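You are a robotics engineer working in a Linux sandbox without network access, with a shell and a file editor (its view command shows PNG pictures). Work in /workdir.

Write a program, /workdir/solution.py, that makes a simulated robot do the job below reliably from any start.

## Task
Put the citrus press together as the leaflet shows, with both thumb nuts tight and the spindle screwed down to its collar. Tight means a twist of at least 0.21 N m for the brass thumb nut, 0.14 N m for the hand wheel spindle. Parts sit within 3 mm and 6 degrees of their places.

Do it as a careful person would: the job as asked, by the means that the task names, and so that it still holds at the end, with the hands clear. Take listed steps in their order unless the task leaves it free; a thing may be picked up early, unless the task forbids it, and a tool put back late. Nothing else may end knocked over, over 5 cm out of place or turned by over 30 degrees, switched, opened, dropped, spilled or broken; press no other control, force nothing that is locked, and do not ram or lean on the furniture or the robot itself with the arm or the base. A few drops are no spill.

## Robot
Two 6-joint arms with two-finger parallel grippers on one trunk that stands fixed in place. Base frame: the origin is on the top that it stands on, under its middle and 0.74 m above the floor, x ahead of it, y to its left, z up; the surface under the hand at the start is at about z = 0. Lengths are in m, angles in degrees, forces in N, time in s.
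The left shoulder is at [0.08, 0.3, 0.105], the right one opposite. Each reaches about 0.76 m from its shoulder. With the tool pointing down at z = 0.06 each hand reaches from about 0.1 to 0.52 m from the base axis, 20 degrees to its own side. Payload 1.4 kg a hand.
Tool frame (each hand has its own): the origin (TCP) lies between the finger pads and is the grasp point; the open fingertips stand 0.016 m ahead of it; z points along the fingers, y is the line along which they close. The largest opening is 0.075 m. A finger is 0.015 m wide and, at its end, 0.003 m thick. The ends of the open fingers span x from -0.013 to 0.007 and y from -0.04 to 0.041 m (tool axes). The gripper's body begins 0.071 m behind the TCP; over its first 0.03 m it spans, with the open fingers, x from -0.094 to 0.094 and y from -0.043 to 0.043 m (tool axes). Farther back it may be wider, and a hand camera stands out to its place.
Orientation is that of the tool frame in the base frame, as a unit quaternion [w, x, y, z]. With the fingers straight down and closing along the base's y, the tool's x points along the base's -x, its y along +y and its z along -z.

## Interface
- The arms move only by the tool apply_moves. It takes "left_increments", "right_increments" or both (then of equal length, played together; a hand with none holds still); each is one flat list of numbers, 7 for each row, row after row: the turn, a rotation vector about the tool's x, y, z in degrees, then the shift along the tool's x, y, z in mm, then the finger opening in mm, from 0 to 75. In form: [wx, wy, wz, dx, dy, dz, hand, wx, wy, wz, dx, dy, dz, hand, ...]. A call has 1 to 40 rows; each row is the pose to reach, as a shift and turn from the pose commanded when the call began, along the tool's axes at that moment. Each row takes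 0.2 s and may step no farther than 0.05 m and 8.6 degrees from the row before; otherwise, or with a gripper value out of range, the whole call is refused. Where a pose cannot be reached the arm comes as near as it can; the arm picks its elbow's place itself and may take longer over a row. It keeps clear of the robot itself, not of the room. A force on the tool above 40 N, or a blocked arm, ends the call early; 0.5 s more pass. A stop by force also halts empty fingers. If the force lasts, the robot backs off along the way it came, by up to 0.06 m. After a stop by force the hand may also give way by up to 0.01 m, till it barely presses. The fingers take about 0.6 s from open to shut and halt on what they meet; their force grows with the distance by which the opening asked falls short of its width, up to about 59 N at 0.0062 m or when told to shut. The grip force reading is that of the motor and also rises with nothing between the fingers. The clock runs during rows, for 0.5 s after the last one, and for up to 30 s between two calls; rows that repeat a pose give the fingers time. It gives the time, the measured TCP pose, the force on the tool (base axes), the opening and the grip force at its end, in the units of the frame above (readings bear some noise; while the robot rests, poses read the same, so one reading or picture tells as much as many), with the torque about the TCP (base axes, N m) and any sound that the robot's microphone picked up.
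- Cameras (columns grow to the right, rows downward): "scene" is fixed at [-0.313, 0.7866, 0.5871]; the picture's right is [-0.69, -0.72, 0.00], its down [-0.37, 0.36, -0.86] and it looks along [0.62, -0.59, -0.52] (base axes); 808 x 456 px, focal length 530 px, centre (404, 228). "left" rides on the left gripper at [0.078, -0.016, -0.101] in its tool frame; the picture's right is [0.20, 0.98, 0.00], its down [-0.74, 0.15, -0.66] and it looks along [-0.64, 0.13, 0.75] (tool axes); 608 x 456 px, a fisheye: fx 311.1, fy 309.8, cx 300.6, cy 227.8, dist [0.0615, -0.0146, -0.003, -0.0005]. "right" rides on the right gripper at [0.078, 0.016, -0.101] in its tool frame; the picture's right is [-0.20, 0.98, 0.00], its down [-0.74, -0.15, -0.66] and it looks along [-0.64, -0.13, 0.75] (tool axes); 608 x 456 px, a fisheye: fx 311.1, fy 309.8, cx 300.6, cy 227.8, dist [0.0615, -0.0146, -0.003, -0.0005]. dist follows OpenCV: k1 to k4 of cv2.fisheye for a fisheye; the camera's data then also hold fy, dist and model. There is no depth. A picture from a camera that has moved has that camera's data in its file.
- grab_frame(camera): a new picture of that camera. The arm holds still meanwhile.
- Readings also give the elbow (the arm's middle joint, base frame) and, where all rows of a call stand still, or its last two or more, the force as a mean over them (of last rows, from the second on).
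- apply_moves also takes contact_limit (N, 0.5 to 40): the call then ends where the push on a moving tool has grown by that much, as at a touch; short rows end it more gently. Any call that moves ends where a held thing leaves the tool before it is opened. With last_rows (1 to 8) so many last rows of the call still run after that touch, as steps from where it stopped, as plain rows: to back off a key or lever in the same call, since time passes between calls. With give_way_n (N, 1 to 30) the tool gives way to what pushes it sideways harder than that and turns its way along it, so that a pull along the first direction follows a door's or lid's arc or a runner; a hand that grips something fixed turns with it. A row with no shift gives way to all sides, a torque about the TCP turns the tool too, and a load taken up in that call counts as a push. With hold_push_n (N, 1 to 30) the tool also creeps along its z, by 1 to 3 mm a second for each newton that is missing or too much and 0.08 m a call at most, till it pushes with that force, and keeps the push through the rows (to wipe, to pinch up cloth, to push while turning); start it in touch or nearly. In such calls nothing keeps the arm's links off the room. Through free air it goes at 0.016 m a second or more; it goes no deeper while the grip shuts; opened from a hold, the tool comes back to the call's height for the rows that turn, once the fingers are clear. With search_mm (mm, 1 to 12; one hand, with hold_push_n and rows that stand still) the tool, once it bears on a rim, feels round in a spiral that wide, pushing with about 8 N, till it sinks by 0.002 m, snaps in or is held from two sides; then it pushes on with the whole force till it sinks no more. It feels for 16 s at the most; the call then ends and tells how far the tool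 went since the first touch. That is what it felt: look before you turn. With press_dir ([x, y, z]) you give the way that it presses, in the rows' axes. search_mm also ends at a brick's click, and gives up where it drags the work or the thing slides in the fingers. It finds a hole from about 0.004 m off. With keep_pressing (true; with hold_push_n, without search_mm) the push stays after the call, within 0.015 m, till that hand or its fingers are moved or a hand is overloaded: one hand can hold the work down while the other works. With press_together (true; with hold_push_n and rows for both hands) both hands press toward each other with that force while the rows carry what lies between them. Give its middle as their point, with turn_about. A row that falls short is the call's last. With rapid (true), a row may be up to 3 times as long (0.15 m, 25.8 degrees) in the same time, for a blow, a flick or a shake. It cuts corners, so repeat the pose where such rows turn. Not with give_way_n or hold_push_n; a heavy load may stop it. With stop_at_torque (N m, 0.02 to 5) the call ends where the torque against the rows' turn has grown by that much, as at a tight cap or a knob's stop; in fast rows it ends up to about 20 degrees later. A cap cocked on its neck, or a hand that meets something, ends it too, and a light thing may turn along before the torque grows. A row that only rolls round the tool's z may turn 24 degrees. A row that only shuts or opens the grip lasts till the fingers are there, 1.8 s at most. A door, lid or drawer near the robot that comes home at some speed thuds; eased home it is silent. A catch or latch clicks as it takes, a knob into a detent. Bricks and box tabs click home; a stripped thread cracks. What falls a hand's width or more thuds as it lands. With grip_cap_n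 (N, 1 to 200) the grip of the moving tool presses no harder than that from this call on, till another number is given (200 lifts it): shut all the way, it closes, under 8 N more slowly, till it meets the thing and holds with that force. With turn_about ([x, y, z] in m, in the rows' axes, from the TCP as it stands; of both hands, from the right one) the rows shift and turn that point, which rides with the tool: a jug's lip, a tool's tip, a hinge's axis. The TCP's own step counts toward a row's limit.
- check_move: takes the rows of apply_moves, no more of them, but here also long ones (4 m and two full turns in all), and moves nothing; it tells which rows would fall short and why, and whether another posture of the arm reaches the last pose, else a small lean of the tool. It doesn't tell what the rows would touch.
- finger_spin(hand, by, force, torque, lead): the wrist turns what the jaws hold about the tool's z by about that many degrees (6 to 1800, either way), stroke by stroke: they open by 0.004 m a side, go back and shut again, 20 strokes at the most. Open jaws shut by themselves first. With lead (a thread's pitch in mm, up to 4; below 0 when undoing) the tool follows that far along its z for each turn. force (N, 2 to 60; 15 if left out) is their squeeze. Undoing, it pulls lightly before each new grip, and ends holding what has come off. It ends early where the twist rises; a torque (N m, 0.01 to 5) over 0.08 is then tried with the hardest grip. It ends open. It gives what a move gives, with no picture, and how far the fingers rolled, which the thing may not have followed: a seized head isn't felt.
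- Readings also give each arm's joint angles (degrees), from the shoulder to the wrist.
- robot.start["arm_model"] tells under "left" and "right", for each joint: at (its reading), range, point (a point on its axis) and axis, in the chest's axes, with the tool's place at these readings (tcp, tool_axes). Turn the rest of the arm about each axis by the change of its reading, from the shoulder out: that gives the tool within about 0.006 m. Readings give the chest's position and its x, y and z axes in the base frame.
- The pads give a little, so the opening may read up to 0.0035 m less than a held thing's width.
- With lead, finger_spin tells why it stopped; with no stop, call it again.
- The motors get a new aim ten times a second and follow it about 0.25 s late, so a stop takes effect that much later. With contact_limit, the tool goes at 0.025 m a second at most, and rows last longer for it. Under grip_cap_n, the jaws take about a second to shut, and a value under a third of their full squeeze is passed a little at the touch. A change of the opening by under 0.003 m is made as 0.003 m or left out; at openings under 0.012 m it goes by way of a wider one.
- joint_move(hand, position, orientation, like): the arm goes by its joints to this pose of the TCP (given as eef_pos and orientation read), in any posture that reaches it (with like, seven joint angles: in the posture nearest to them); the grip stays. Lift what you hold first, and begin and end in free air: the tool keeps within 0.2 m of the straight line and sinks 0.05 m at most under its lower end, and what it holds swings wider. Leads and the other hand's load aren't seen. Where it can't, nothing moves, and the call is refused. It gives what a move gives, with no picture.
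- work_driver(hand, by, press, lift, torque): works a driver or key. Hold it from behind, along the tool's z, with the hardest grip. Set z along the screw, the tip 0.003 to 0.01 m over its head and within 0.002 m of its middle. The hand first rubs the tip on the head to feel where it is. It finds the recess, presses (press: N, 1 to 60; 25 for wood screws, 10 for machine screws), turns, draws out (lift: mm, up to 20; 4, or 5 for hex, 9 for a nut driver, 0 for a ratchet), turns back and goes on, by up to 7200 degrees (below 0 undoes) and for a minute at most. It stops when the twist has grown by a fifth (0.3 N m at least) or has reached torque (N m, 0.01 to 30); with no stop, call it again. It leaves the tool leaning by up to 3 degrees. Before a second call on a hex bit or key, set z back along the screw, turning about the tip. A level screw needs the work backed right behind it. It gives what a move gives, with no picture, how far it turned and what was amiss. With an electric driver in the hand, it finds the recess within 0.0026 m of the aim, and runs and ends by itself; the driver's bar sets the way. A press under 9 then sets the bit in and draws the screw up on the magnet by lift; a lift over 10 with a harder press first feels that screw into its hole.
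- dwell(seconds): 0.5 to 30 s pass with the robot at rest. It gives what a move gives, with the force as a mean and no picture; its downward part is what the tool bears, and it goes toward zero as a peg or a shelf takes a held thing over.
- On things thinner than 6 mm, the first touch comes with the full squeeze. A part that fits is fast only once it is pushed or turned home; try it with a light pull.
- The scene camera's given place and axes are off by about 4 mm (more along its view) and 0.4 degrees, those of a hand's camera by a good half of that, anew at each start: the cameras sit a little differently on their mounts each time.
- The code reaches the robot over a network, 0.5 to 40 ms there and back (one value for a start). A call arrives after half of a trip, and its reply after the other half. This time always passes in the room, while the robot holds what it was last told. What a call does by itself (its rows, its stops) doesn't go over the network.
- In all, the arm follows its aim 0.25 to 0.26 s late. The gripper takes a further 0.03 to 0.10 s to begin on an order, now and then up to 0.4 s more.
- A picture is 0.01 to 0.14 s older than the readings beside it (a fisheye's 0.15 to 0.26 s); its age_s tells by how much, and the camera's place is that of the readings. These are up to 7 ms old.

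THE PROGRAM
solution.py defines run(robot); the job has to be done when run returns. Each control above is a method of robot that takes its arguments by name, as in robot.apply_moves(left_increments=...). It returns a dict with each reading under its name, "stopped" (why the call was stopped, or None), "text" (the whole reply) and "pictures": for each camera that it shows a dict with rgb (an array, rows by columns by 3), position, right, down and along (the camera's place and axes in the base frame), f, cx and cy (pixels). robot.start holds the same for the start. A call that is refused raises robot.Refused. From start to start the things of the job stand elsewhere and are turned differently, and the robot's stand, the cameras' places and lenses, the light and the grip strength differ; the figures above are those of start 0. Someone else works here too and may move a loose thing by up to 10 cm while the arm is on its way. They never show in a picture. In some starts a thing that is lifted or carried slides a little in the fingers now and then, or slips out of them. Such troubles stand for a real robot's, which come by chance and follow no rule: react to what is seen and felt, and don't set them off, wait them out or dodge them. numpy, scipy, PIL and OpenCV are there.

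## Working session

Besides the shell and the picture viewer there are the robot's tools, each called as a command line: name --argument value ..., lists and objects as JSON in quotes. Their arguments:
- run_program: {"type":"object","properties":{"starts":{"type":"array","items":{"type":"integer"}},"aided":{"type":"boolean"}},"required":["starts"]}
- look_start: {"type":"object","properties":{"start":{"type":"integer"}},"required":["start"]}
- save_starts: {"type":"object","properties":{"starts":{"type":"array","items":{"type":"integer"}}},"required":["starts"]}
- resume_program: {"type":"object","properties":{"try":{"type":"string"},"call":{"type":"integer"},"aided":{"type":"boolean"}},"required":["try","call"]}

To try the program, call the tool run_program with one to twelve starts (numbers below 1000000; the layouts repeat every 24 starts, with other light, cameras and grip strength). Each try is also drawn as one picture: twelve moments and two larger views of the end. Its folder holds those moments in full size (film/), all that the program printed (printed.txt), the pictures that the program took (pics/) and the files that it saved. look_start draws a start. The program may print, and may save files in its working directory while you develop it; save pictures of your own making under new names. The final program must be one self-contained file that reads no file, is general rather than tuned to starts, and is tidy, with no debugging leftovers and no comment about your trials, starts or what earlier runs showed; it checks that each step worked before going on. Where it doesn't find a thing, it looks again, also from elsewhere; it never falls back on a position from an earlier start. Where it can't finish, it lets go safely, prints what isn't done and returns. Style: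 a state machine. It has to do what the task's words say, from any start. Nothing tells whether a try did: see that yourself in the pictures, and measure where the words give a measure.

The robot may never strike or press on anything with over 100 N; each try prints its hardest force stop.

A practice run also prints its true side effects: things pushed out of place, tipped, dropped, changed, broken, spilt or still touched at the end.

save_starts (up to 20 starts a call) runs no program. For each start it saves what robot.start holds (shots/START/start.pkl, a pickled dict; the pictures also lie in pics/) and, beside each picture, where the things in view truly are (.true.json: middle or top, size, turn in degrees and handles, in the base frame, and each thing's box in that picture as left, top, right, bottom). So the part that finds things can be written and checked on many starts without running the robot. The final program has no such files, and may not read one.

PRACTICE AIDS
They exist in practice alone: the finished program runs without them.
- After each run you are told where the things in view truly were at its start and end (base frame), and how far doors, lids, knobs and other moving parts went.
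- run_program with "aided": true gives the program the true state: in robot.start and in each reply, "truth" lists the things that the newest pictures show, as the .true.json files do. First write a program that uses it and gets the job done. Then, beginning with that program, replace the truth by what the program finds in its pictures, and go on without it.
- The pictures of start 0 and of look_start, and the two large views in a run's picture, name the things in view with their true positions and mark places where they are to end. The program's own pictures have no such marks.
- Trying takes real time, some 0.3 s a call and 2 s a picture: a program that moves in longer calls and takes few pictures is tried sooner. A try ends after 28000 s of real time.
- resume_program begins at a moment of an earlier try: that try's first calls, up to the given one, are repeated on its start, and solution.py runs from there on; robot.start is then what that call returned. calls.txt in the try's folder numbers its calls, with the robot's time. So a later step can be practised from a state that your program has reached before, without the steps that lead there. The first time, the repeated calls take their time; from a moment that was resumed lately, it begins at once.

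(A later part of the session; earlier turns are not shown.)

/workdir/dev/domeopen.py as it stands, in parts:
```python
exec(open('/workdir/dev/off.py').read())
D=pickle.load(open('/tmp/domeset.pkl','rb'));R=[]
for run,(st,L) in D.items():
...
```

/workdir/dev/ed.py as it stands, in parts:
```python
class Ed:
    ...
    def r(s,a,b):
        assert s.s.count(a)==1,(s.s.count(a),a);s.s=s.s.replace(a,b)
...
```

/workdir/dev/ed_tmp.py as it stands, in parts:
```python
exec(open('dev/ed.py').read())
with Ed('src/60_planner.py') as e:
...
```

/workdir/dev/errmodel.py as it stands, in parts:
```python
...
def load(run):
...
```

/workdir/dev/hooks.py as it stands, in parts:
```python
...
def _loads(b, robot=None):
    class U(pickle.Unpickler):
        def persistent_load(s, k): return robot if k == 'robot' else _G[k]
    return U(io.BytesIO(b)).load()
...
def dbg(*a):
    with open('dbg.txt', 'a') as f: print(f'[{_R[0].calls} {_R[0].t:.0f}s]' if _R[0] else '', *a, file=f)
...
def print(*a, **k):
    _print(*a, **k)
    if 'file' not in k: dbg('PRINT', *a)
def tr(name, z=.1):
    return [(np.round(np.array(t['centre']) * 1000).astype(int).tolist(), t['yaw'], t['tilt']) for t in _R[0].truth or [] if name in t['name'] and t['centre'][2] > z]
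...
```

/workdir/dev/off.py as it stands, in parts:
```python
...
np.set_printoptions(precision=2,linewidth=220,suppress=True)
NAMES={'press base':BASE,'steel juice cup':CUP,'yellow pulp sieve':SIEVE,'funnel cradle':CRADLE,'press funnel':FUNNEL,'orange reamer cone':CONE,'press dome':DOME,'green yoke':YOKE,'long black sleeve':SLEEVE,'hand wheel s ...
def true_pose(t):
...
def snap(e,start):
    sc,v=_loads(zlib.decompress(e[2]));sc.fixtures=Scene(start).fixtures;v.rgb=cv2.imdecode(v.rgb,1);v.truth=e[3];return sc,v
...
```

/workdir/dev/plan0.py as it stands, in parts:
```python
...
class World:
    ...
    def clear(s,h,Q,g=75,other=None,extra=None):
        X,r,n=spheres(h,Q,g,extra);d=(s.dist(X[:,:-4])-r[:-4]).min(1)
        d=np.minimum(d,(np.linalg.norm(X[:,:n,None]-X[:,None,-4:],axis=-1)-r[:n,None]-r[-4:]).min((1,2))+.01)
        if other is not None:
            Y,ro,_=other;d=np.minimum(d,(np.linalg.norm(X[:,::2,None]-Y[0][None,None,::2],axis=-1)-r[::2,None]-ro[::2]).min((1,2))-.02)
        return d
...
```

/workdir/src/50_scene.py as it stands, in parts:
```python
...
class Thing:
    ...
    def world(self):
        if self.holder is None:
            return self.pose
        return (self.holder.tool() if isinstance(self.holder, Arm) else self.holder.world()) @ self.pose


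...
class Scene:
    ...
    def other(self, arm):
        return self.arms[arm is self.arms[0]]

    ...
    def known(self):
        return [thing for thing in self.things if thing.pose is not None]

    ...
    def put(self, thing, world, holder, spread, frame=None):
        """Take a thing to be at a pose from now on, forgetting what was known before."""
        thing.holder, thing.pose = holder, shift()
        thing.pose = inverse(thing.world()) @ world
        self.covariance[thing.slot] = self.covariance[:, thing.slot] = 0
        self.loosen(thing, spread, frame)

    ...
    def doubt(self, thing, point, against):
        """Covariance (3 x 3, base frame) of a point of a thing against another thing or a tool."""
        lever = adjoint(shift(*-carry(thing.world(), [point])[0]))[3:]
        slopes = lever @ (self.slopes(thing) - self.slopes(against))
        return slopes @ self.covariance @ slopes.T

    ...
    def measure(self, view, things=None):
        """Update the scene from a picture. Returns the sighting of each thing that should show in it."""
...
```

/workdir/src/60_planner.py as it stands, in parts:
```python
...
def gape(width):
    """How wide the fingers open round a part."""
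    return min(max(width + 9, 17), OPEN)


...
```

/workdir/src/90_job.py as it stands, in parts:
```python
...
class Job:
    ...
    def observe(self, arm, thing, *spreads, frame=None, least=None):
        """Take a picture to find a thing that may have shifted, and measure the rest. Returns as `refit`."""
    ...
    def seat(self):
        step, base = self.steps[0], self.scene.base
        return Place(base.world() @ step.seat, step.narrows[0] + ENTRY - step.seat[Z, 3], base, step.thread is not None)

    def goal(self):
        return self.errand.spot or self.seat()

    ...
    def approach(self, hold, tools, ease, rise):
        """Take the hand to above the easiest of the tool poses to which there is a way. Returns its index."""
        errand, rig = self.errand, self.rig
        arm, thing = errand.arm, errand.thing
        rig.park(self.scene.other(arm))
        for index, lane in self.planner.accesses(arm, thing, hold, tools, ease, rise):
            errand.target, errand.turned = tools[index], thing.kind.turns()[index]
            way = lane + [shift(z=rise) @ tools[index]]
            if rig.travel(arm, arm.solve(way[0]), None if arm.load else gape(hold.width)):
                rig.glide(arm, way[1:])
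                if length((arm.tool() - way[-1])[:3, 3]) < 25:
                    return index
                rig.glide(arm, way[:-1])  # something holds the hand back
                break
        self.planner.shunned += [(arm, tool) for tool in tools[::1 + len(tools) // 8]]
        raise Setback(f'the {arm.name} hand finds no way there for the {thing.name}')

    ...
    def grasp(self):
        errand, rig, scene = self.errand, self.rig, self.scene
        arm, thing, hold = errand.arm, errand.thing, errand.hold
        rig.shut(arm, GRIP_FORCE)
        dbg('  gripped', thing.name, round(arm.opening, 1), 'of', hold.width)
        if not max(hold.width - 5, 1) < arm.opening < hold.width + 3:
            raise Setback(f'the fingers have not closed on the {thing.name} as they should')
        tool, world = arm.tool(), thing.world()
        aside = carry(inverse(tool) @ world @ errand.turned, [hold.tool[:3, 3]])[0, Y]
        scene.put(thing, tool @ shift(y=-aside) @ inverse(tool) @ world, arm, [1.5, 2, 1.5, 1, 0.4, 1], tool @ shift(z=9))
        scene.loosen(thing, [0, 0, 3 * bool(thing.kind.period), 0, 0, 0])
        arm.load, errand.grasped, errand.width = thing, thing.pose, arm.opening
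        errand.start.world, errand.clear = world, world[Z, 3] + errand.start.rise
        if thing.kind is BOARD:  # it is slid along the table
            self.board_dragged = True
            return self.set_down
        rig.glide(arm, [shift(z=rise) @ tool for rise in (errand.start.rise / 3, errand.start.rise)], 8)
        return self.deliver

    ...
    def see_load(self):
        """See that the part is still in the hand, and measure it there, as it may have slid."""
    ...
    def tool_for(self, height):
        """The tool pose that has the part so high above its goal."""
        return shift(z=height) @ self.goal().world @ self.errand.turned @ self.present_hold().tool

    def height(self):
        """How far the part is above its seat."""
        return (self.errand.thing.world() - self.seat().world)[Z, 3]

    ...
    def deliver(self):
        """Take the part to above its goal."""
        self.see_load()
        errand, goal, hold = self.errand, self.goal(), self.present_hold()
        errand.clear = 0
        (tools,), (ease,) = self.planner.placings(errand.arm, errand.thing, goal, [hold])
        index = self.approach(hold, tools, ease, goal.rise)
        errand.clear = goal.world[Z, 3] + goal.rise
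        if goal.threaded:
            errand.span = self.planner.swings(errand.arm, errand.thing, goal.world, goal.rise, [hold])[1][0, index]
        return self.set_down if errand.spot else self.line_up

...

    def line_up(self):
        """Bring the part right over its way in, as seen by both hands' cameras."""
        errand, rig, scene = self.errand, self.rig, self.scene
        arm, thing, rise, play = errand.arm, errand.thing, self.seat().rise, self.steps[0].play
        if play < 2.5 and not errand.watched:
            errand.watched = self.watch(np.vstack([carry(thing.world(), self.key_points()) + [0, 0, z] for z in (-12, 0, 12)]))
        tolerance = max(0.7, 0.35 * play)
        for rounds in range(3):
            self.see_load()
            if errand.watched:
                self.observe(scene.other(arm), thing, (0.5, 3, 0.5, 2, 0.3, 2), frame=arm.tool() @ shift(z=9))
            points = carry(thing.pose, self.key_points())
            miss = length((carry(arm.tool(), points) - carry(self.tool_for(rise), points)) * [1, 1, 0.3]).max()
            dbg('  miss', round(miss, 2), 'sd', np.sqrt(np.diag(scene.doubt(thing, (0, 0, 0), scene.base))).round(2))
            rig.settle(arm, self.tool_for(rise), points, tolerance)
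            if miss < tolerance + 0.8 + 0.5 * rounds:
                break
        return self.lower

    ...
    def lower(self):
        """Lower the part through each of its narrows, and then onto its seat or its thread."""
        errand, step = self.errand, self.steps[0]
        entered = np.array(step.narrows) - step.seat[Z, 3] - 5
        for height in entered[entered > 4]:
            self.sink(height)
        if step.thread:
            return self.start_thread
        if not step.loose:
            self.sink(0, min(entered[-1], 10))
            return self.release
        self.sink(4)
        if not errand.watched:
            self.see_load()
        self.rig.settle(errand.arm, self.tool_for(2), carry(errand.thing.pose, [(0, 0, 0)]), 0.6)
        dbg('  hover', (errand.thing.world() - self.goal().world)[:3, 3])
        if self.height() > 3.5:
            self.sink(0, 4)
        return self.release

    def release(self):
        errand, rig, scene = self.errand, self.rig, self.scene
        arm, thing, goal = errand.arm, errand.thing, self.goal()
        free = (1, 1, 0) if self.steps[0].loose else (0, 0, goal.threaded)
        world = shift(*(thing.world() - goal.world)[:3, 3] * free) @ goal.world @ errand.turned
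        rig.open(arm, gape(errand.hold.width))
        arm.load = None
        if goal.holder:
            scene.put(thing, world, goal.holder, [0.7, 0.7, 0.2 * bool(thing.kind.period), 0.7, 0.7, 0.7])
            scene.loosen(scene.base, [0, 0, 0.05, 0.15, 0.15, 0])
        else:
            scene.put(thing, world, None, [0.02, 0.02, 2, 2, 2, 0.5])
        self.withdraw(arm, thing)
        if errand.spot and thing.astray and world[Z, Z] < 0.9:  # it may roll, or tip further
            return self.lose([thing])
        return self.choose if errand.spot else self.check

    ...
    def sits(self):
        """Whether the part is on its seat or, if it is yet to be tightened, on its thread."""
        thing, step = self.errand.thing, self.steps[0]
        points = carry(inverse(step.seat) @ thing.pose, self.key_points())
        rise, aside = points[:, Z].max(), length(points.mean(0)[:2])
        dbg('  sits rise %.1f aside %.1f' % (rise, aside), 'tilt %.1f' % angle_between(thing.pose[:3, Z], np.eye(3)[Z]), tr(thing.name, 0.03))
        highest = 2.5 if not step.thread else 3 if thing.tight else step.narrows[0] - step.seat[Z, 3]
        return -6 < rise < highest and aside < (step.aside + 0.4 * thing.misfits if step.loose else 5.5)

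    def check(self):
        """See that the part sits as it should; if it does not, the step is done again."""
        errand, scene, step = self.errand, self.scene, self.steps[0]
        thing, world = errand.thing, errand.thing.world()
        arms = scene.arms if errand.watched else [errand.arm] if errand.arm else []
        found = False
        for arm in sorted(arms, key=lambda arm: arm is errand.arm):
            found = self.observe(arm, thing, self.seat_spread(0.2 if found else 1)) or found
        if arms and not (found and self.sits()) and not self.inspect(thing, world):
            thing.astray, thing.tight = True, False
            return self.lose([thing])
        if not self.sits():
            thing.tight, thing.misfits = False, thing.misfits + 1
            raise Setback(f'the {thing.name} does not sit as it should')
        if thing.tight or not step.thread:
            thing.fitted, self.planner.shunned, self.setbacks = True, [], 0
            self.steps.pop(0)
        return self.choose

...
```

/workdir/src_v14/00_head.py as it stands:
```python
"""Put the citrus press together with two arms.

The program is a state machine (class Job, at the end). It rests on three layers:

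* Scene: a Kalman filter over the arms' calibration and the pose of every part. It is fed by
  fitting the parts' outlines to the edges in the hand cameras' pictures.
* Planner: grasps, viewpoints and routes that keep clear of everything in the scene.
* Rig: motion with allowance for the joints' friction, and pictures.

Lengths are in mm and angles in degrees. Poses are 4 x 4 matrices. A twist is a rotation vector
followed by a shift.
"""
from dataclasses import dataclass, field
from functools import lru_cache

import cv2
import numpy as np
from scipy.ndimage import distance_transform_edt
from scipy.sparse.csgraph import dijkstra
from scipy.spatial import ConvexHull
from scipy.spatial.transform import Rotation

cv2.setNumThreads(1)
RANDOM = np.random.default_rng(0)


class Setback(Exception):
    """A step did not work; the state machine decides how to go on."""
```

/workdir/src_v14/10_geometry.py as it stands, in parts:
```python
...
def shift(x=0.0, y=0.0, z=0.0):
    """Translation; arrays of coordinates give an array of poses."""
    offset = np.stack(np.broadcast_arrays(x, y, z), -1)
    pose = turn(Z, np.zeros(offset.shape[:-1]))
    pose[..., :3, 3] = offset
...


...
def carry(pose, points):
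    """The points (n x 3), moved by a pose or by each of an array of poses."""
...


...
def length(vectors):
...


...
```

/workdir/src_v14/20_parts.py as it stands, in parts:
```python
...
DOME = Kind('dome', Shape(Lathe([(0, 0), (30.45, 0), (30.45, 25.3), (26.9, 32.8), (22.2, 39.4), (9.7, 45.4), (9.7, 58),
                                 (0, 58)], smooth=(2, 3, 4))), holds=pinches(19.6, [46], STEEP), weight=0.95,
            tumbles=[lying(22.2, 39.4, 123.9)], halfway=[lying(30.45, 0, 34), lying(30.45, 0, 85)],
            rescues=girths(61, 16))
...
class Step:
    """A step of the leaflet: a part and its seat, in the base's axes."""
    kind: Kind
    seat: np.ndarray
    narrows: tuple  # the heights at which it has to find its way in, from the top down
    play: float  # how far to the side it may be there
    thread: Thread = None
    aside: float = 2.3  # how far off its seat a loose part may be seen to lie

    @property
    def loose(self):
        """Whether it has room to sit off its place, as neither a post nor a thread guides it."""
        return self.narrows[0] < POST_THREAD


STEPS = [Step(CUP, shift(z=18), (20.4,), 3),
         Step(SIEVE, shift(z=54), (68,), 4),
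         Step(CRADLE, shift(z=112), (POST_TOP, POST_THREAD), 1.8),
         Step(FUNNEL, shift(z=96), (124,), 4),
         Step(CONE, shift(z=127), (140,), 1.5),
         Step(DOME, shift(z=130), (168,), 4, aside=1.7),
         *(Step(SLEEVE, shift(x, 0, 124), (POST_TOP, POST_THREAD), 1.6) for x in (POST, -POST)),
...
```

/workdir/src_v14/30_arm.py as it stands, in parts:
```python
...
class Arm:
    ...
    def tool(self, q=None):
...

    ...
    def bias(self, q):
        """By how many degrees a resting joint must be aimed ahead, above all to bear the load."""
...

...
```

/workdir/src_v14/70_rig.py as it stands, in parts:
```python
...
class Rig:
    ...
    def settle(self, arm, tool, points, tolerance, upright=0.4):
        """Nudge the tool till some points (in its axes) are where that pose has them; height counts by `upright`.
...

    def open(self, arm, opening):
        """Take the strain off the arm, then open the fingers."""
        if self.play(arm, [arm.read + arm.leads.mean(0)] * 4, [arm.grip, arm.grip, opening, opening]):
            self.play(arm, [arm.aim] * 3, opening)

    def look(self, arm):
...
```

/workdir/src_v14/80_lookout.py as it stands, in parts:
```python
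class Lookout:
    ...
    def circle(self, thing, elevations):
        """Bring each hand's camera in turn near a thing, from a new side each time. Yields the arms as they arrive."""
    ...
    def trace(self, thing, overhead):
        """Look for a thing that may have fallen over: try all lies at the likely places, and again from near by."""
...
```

```bash
cd /workdir; python3 - <<'E'
exec(open('dev/ed.py').read())
with Ed('src/00_head.py') as e:
    e.r("from functools import lru_cache\n","from functools import lru_cache\nfrom itertools import chain\n")
with Ed('src/20_parts.py') as e:
    e.r("    aside: float = 2.3  # how far off its seat a loose part may be seen to lie\n",
        "    roomy: bool = False  # its seat leaves it room to lie farther off the middle than it may\n")
    e.r("Step(DOME, shift(z=130), (168,), 4, aside=1.7),","Step(DOME, shift(z=130), (168,), 2.4, roomy=True),")
with Ed('src/70_rig.py') as e:
    e.r('''    def open(self, arm, opening):
        """Take the strain off the arm, then open the fingers."""
        if self.play(arm, [arm.read + arm.leads.mean(0)] * 4, [arm.grip, arm.grip, opening, opening]):
''','''    def open(self, arm, opening, hanging=False):
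        """Take the strain off the arm, all but the weight of a load that hangs in the fingers; then open them."""
        idle = arm.read + arm.leads.mean(0)
        aims = [arm.read + arm.bias(arm.q) if hanging else idle] * 3 + [idle]
        if self.play(arm, aims, [arm.grip, arm.grip, opening, opening]):
''')
with Ed('src/90_job.py') as e:
    e.r('''    def line_up(self):
''','''    def see_from_both_sides(self):
        """Measure the part in the hand, also with the other hand's camera if that looks on."""
        errand = self.errand
        self.see_load()
        if errand.watched:
            self.observe(self.scene.other(errand.arm), errand.thing, (0.5, 3, 0.5, 2, 0.3, 2), frame=errand.arm.tool() @ shift(z=9))

    def line_up(self):
''')
    e.r('''        errand, rig, scene = self.errand, self.rig, self.scene
        arm, thing, rise, play =''','''        errand, rig = self.errand, self.rig
        arm, thing, rise, play =''')
    e.r('''            self.see_load()
            if errand.watched:
                self.observe(scene.other(arm), thing, (0.5, 3, 0.5, 2, 0.3, 2), frame=arm.tool() @ shift(z=9))
''','''            self.see_from_both_sides()
''')
    e.r("np.sqrt(np.diag(scene.doubt(thing, (0, 0, 0), scene.base)))","np.sqrt(np.diag(self.scene.doubt(thing, (0, 0, 0), self.scene.base)))")
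    e.r('''        if not errand.watched:
            self.see_load()
        self.rig.settle(errand.arm, self.tool_for(2), carry(errand.thing.pose, [(0, 0, 0)]), 0.6)
''','''        if step.roomy or not errand.watched:
            self.see_from_both_sides()
        hover, upright = (1.4, 0.5) if step.roomy else (2, 0.4)  # the less it falls, the less it skids
        self.rig.settle(errand.arm, self.tool_for(hover), carry(errand.thing.pose, [(0, 0, 0)]), 0.6, upright)
''')
    e.r('''        arm, thing, goal = errand.arm, errand.thing, self.goal()
        free = (1, 1, 0) if self.steps[0].loose else (0, 0, goal.threaded)
''','''        arm, thing, goal, step = errand.arm, errand.thing, self.goal(), self.steps[0]
        free = (1, 1, 0) if step.loose else (0, 0, goal.threaded)
''')
    e.r('''        rig.open(arm, gape(errand.hold.width))
        arm.load = None
        if goal.holder:
            scene.put(thing, world, goal.holder, [0.7, 0.7, 0.2 * bool(thing.kind.period), 0.7, 0.7, 0.7])
''','''        rig.open(arm, gape(errand.hold.width), hanging=step.loose and not errand.spot and self.height() > 0.4)
        arm.load = None
        if goal.holder:
            skid = 2.5 if step.roomy else 0.7
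            scene.put(thing, world, goal.holder, [0.7, 0.7, 0.2 * bool(thing.kind.period), skid, skid, 0.7])
''')
    e.r('''aside < (step.aside + 0.4 * thing.misfits if step.loose else 5.5)
''','''aside < (2.3 + 0.4 * thing.misfits if step.loose and not step.roomy else 5.5)

    def centred(self, arms):
        """Whether a part that lies flat on its seat is near the middle. It is measured afresh, so as to be unbiased."""
        scene, thing = self.scene, self.errand.thing
        middle = thing.kind.shape.middle
        scene.put(thing, self.seat().world, scene.base, [0.3, 0.3, 0, 2.5, 2.5, 0.3])
        for count, arm in enumerate(chain(arms, self.lookout.circle(thing, (35, 70))), 1):
            scene.measure(self.rig.look(arm), sorted(scene.known(), key=lambda other: other is thing))
            dbg('  centre', carry(thing.world(), [middle])[0] - scene.base.world()[:3, 3], np.sqrt(np.diag(scene.doubt(thing, middle, scene.base))), tr(thing.name), tr('base'))
            if count >= len(arms) and np.trace(scene.doubt(thing, middle, scene.base)[:2, :2]) < 0.5:
                break
        return length(carry(thing.pose, [middle])[0, :2]) < 2 + 0.3 * thing.misfits
''')
    e.r('''        arms = scene.arms if errand.watched else [errand.arm] if errand.arm else []
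        found = False
        for arm in sorted(arms, key=lambda arm: arm is errand.arm):
''','''        arms = [errand.arm, scene.other(errand.arm)][:1 + errand.watched] if errand.arm else []
        found = False
        for arm in arms[::-1]:
''')
    e.r('''        if not self.sits():
            thing.tight, thing.misfits''','''        if not self.sits() or step.roomy and not self.centred(arms):
            thing.tight, thing.misfits''')
E
diff src_v14/90_job.py src/90_job.py; ./build.sh; cd /tmp/w; time python3 /workdir/dev/fake2.py 12 13 2>&1 | tail -20; grep -n "def viewpoint" -A48 /workdir/src/60_planner.py
```

```text
299a300,306
>     def see_from_both_sides(self):
>         """Measure the part in the hand, also with the other hand's camera if that looks on."""
>         errand = self.errand
>         self.see_load()
>         if errand.watched:
>             self.observe(self.scene.other(errand.arm), errand.thing, (0.5, 3, 0.5, 2, 0.3, 2), frame=errand.arm.tool() @ shift(z=9))
> 
302c309
<         errand, rig, scene = self.errand, self.rig, self.scene
---
>         errand, rig = self.errand, self.rig
308,310c315
<             self.see_load()
<             if errand.watched:
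<                 self.observe(scene.other(arm), thing, (0.5, 3, 0.5, 2, 0.3, 2), frame=arm.tool() @ shift(z=9))
---
>             self.see_from_both_sides()
313c318
<             dbg('  miss', round(miss, 2), 'sd', np.sqrt(np.diag(scene.doubt(thing, (0, 0, 0), scene.base))).round(2))
---
>             dbg('  miss', round(miss, 2), 'sd', np.sqrt(np.diag(self.scene.doubt(thing, (0, 0, 0), self.scene.base))).round(2))
355,357c360,363
<         if not errand.watched:
<             self.see_load()
<         self.rig.settle(errand.arm, self.tool_for(2), carry(errand.thing.pose, [(0, 0, 0)]), 0.6)
---
>         if step.roomy or not errand.watched:
>             self.see_from_both_sides()
>         hover, upright = (1.4, 0.5) if step.roomy else (2, 0.4)  # the less it falls, the less it skids
>         self.rig.settle(errand.arm, self.tool_for(hover), carry(errand.thing.pose, [(0, 0, 0)]), 0.6, upright)
365,366c371,372
<         arm, thing, goal = errand.arm, errand.thing, self.goal()
<         free = (1, 1, 0) if self.steps[0].loose else (0, 0, goal.threaded)
---
>         arm, thing, goal, step = errand.arm, errand.thing, self.goal(), self.steps[0]
>         free = (1, 1, 0) if step.loose else (0, 0, goal.threaded)
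368c374
<         rig.open(arm, gape(errand.hold.width))
---
>         rig.open(arm, gape(errand.hold.width), hanging=step.loose and not errand.spot and self.height() > 0.4)
371c377,378
<             scene.put(thing, world, goal.holder, [0.7, 0.7, 0.2 * bool(thing.kind.period), 0.7, 0.7, 0.7])
---
>             skid = 2.5 if step.roomy else 0.7
>             scene.put(thing, world, goal.holder, [0.7, 0.7, 0.2 * bool(thing.kind.period), skid, skid, 0.7])
549c556,568
<         return -6 < rise < highest and aside < (step.aside + 0.4 * thing.misfits if step.loose else 5.5)
---
>         return -6 < rise < highest and aside < (2.3 + 0.4 * thing.misfits if step.loose and not step.roomy else 5.5)
> 
>     def centred(self, arms):
>         """Whether a part that lies flat on its seat is near the middle. It is measured afresh, so as to be unbiased."""
>         scene, thing = self.scene, self.errand.thing
>         middle = thing.kind.shape.middle
>         scene.put(thing, self.seat().world, scene.base, [0.3, 0.3, 0, 2.5, 2.5, 0.3])
>         for count, arm in enumerate(chain(arms, self.lookout.circle(thing, (35, 70))), 1):
>             scene.measure(self.rig.look(arm), sorted(scene.known(), key=lambda other: other is thing))
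>             dbg('  centre', carry(thing.world(), [middle])[0] - scene.base.world()[:3, 3], np.sqrt(np.diag(scene.doubt(thing, middle, scene.base))), tr(thing.name), tr('base'))
>             if count >= len(arms) and np.trace(scene.doubt(thing, middle, scene.base)[:2, :2]) < 0.5:
>                 break
>         return length(carry(thing.pose, [middle])[0, :2]) < 2 + 0.3 * thing.misfits
555c574
<         arms = scene.arms if errand.watched else [errand.arm] if errand.arm else []
---
>         arms = [errand.arm, scene.other(errand.arm)][:1 + errand.watched] if errand.arm else []
557c576
<         for arm in sorted(arms, key=lambda arm: arm is errand.arm):
---
>         for arm in arms[::-1]:
562c581
<         if not self.sits():
---
>         if not self.sits() or step.roomy and not self.centred(arms):
2553 solution.py
The press is put together.
The press is put together.
145:    def viewpoint(self, arm, points, distances=(150, 260), avoid=(), elevations=(25, 85), subjects=(), unlike=()):
146-        """A posture from which the arm's camera sees the points well, across the directions to avoid."""
147-        scene, middle, count = self.scene, np.mean(points, 0), 1500
148-        distance = RANDOM.uniform(*distances, count)
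149-        toward = heading(middle - arm.foot[:3, 3]) + RANDOM.uniform(-110, 110, count)
150-        sight = pointing(toward, 90 - RANDOM.uniform(*elevations, count))
151-        ahead = turn(Y, RANDOM.uniform(10, 34, count)) @ turn(X, RANDOM.uniform(-18, 18, count))
152-        tools = sight @ turn(Z, RANDOM.uniform(-40, 40, count)) @ ahead
153-        eyes = middle - distance[:, None] * sight[:, :3, Z]
154-        tools[:, :3, 3] = eyes - tools[:, :3, :3] @ arm.mount[:3, 3]
155-        q = arm.solve(tools)
156-        worth = -distance / 150 - length(np.nan_to_num(q - arm.q) * JOINT_COST) / 300
157-        for direction in avoid:
158-            worth += 2 * np.minimum(length(np.cross(sight[:, :3, Z], unit(direction))), 0.85)
159-        if len(unlike):
160-            worth += length(np.nan_to_num(q[:, None] - unlike)).min(1) / 20
161-        chosen = np.flatnonzero(arm.leeway(q) > 4)
162-        chosen = chosen[np.argsort(-worth[chosen])[:250]]
163-        if len(chosen):
164-            chosen = chosen[self.room(arm, q[chosen], arm.opening).min(0) > 18][:40]
165-        screens = [thing for thing in scene.known() if thing not in subjects]
166-        for index in chosen:
167-            view = View(arm, scene.other(arm), q=q[index])
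168-            shown = view.lens.covers(view.lens.pixels(carry(inverse(view.camera()), points)))
169-            hidden = (~shown | scene.hidden(view, points, screens)).mean()
170-            worth[index] -= 4 * hidden + 10 * (hidden > 0.7)
171-        chosen = chosen[worth[chosen] > -8]
172-        return q[chosen[worth[chosen].argmax()]] if len(chosen) else None
173-
174-    def sight_lines(self, view, points):
175-        """How well a view shows each of some points on the table."""
176-        camera = view.camera()
177-        worth = sight_worth(view.lens, camera, points)
178-        shown = worth > 0
179-        worth[shown] *= ~self.scene.hidden(view, points[shown], self.scene.known())
180-        return worth
181-
182-    def vantage(self, arm, points, wanted):
183-        """The posture that shows the most of the wanted points on the table."""
184-        q = RANDOM.uniform((-125, -55, 25, 10, -75, -112), (125, 50, 135, 85, 75, 112), (6000, 6))
185-        q = q[(arm.leeway(q) > 4) & (arm.tool(q)[:, Z, 3] > self.floor + 30)][:2500]
186-        q = q[self.room(arm, q, arm.opening).min(0) > 20][:250]
187-        if not len(q):
188-            return None
189-        some = RANDOM.choice(len(points), 250, p=wanted / wanted.sum())
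190-        cameras = arm.tool(q) @ arm.mount
191-        worth = sight_worth(arm.lens, cameras, points[some])
192-        shown, inside = worth > 0, carry(inverse(cameras), points[some])
193-        for shape, pose in hand_shapes(inverse(arm.mount), arm.opening):
real	0m32.151s
user	0m32.574s
sys	0m0.576s
```

```bash
cd /workdir; for r in 024_start101 024_start90 024_start107 021_start53 021_start62; do grep -m1 "reach sleeve" runs/$r/dbg.txt; tail -1 runs/$r/dbg.txt; tail -1 runs/$r/printed.txt; done; for b in 018 019 020 021 022 023 024 025; do d=$(ls -d runs/${b}_* | head -1); echo $b $(ls -d runs/${b}_* | wc -l) $(stat -c %y $d/solution.py | cut -c6-19) $(for x in runs/${b}_*; do stat -c %y $x/calls.txt | cut -c12-16; done | sort | sed -n '1p;$p') $(for x in runs/${b}_*; do tail -1 $x/calls.txt | cut -d' ' -f2; done | sort -n | sed -n '1p;$p'); done; ls dev/*.py | tr '\n' ' '
```

```text
[234 504s] reach sleeve left tilt 45 w 18.2  cpu 67
[703 1876s] PRINT The press is put together.
time 1876 cpu 156 left []
[221 524s] reach sleeve left tilt 40 w 18.2  cpu 71
[607 1756s] PRINT The press is put together.
time 1756 cpu 104 left []
[233 605s] reach sleeve right tilt 60 w 18.2  cpu 82
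[698 1996s]   stroke 5.3 open 49.4 swung 112 Tz -0.02
time 2001 cpu 178 left ['spindle']
[231 458s] reach sleeve left tilt 45 w 18.2  cpu 49
[788 2038s] PRINT The press is put together.
time 2038 cpu 96 left []
[208 425s] reach sleeve left tilt 40 w 18.2  cpu 41
[604 1661s] PRINT The press is put together.
time 1661 cpu 68 left []
018 12 12-24 21:33:00 00:00 00:00 361.6 2039.0
019 12 12-24 23:19:56 00:00 00:00 650.2 1851.4
020 1 12-25 00:51:12 00:00 00:00 2042.7 2042.7
021 11 12-25 02:07:34 00:00 00:00 676.7 2038.1
022 12 12-25 03:35:03 00:00 00:00 268.4 1974.5
023 12 12-25 05:11:18 00:00 00:00 957.5 2117.2
024 12 12-25 06:54:40 00:00 00:00 1647.5 2003.8
025 12 12-25 08:02:37 00:00 00:00 1581.0 1929.7
dev/agr.py dev/ba.py dev/boarddet.py dev/calls.py dev/camfit.py dev/cent.py dev/cent2.py dev/conv.py dev/conv2.py dev/cuts.py dev/cuts2.py dev/det.py dev/dims.py dev/dims2.py dev/dome025.py dev/domeeval.py dev/domeopen.py dev/domerel.py dev/domes.py dev/domeset.py dev/dometab.py dev/dometab2.py dev/domeviews.py dev/drift.py dev/drift2.py dev/ed.py dev/ed_tmp.py dev/em2.py dev/em3.py dev/em4.py dev/em5.py dev/errmodel.py dev/fake.py dev/fake2.py dev/fallen.py dev/feas.py dev/fit0.py dev/g1.py dev/hooks.py dev/hz.py dev/jl.py dev/jq.py dev/kin.py dev/lag.py dev/lay.py dev/lays.py dev/lib0.py dev/looseeval.py dev/mcmove.py dev/mctumble.py dev/mklay.py dev/moved.py dev/off.py dev/pics.py dev/plan0.py dev/probe.py dev/probe2.py dev/probe3.py dev/probe4.py dev/probe5.py dev/prof.py dev/see.py dev/show.py dev/slips.py dev/sp0.py dev/spd.py dev/spd2.py dev/st.py dev/survey_opt.py dev/t1.py dev/t2.py dev/t3.py dev/t4.py dev/t5.py dev/t6.py dev/t7.py dev/t8.py dev/t_drop.py dev/t_res.py dev/trace.py dev/trk.py dev/vis0.py dev/x1.py dev/x2.py dev/x3.py dev/xs.py 
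```

```bash
cd /workdir; cat > dev/domecheck.py <<'E'
"""the new check on the logged check pictures"""
exec(open('/workdir/dev/off.py').read())
D=pickle.load(open('/tmp/domeset.pkl','rb'));log=[]
def dbg(*a): log.append(a)
def tr(*a): return ''
for run,(st,L) in D.items():
    i=[i for i,e in enumerate(L) if e[0]=='state' and e[2]=='check'][0]
    j=_loads(zlib.decompress(L[i][3]));j.scene.fixtures=Scene(st).fixtures;j.steps=STEPS[5:];sc=j.scene
    _,v=snap([e for e in L[i:] if e[0]=='view'][0],st);v.arm=sc.arms[v.arm.side<0];j.rig.look=lambda arm:v
    d=j.errand.thing;sc.put(d,d.world(),sc.base,[.7,.7,0,2.5,2.5,.7]);extra=[]
    j.lookout.circle=lambda *a:(extra.append(1) for _ in[0] if extra.append(1))
    T={t['name']:np.array(t['centre'])*1000 for e in L[:i+3] if e[0]=='view' for t in e[3] or []};log.clear()
    try: r=j.check().__name__
    except Setback as s: r='REDO'
    c=[a for a in log if 'centre' in a[0]]
    t=(T['press dome']-T['press base'])[:2]
    print(run,r.ljust(7),[a[0] for a in log if 'sits' in a[0]][0],'extra'*len(extra),'est',c[-1][1][:2].round(1) if c else '', '%.1f'%length(c[-1][1][:2]) if c else '','true',t.round(),'%.1f'%length(t))
E
time python3 dev/domecheck.py
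```

```text
021_start48 REDO      sits rise 0.5 aside 1.5  est [-1.8 -1.1] 2.2 true [-2. -1.] 2.2
021_start49 REDO      sits rise -0.3 aside 1.5  est [-2.8 -0.1] 2.8 true [-2.  0.] 2.0
021_start50 choose    sits rise 0.4 aside 0.8  est [-0.1 -1.4] 1.4 true [ 1. -1.] 1.4
021_start51 choose    sits rise 0.9 aside 0.6  est [-0.2  0.3] 0.3 true [0. 0.] 0.0
021_start53 REDO      sits rise 0.7 aside 2.4  est [-1.5  2.1] 2.6 true [-1.  3.] 3.2
021_start54 choose    sits rise 0.4 aside 1.2  est [-1.8 -0.3] 1.8 true [-1. -1.] 1.4
021_start55 choose    sits rise 0.1 aside 0.7  est [ 0.  -0.5] 0.5 true [1. 0.] 1.0
021_start62 choose    sits rise 0.4 aside 1.2  est [-0.8  1. ] 1.2 true [-1.  2.] 2.2
021_start65 choose    sits rise 0.1 aside 0.5  est [-0.4  0.1] 0.4 true [0. 0.] 0.0
021_start66 REDO      sits rise 0.2 aside 2.0  est [-1.1 -2.4] 2.6 true [-1. -2.] 2.2
021_start83 choose    sits rise 0.5 aside 0.6  est [0.2 0.4] 0.4 true [0. 1.] 1.0
022_start57 REDO      sits rise 0.7 aside 1.9  est [-2.4 -0.1] 2.4 true [-2. -1.] 2.2
022_start60 choose    sits rise 0.3 aside 0.9  est [ 0.2 -0.9] 0.9 true [ 0. -1.] 1.0
022_start64 REDO      sits rise 0.1 aside 2.7  est [-0.3 -2.8] 2.9 true [-1. -3.] 3.2
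022_start69 choose    sits rise 0.2 aside 0.6  est [-0.3  0.1] 0.3 true [0. 0.] 0.0
022_start76 choose    sits rise 0.5 aside 1.1  est [0.3 0.1] 0.3 true [1. 1.] 1.4
023_start54 choose    sits rise 0.5 aside 0.2  est [-0.7  0.3] 0.8 true [0. 0.] 0.0
023_start58 choose    sits rise 0.5 aside 0.5  est [-0.2  0.1] 0.2 true [0. 1.] 1.0
023_start61 choose    sits rise 0.2 aside 0.8  est [-0.8 -1.7] 1.8 true [-1. -1.] 1.4
023_start64 choose    sits rise 0.2 aside 1.2  est [-1.4  0.5] 1.5 true [-2.  0.] 2.0
023_start67 choose    sits rise 0.6 aside 0.8  est [-0.2  0.6] 0.6 true [0. 0.] 0.0
023_start68 choose    sits rise 0.8 aside 0.4  est [-0.7 -0.1] 0.7 true [-1.  0.] 1.0
023_start73 choose    sits rise 0.9 aside 0.7  est [ 1.2 -0.3] 1.2 true [0. 0.] 0.0
023_start77 choose    sits rise 1.1 aside 2.6  est [-1.7  0.3] 1.8 true [-1.  1.] 1.4
023_start79 choose    sits rise 0.3 aside 1.1  est [ 0.4 -0.7] 0.9 true [1. 0.] 1.0
023_start86 choose    sits rise 0.7 aside 0.6  est [0.3 0. ] 0.3 true [1. 0.] 1.0
024_start100 choose    sits rise 0.4 aside 1.2  est [-1.9 -0.2] 1.9 true [-1.  1.] 1.4
024_start101 REDO      sits rise 0.0 aside 2.5  est [-3.2  0.2] 3.2 true [-2.  1.] 2.2
024_start107 REDO      sits rise -0.1 aside 2.4  est [-1.   2.7] 2.9 true [-1.  3.] 3.2
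024_start56 choose    sits rise 0.2 aside 1.0  est [-1.   1.2] 1.6 true [-1.  1.] 1.4
024_start72 REDO      sits rise 0.7 aside 3.3  est [-0.4 -3.7] 3.7 true [ 0. -3.] 3.0
024_start74 choose    sits rise 0.6 aside 1.0  est [-0.9 -1.5] 1.7 true [ 0. -1.] 1.0
024_start75 choose    sits rise 0.5 aside 0.7  est [-1.2 -0.7] 1.4 true [-1. -1.] 1.4
024_start84 choose    sits rise 1.5 aside 1.8  est [-0.   1.1] 1.1 true [-1.  1.] 1.4
024_start89 choose    sits rise 0.4 aside 1.2  est [-1.9 -0.3] 1.9 true [-1.  0.] 1.0
024_start90 REDO      sits rise 0.5 aside 1.9  est [-1.4 -2.4] 2.7 true [-2. -2.] 2.8
024_start91 REDO      sits rise -0.5 aside 0.9  est [-2.6 -0.6] 2.6 true [-2. -1.] 2.2
024_start94 choose    sits rise 0.2 aside 1.0  est [-0.5 -1.9] 2.0 true [-1. -2.] 2.2
real	0m25.035s
user	0m24.648s
sys	0m0.234s
```

```bash
cd /workdir; cat build.sh; ls; ls runs | tail -20; wc -l src/*.py solution.py
```

```text
#!/bin/bash
# ./build.sh            -> final solution.py
# ./build.sh dev [test] -> solution.py with logging hooks (and a test file)
cd /workdir
if [ "$1" = dev ]; then cat src/*.py dev/hooks.py $2 > solution.py; else cat src/*.py | grep -v '^ *dbg(' > solution.py; fi
python3 -m py_compile solution.py && wc -l solution.py
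__pycache__
build.sh
dev
pics
runs
shots
solution.py
src
src_v10
src_v11
src_v12
src_v13
src_v14
src_v5
src_v6
src_v7
src_v8
src_v9
start0
024_start72
024_start74
024_start75
024_start84
024_start89
024_start90
024_start91
024_start94
025_start120
025_start121
025_start122
025_start123
025_start124
025_start125
025_start126
025_start127
025_start128
025_start129
025_start130
025_start131
    31 src/00_head.py
   231 src/10_geometry.py
   169 src/20_parts.py
   226 src/30_arm.py
   232 src/40_vision.py
   361 src/50_scene.py
   385 src/60_planner.py
   177 src/70_rig.py
    97 src/80_lookout.py
   658 src/90_job.py
  2553 solution.py
  5120 total
```

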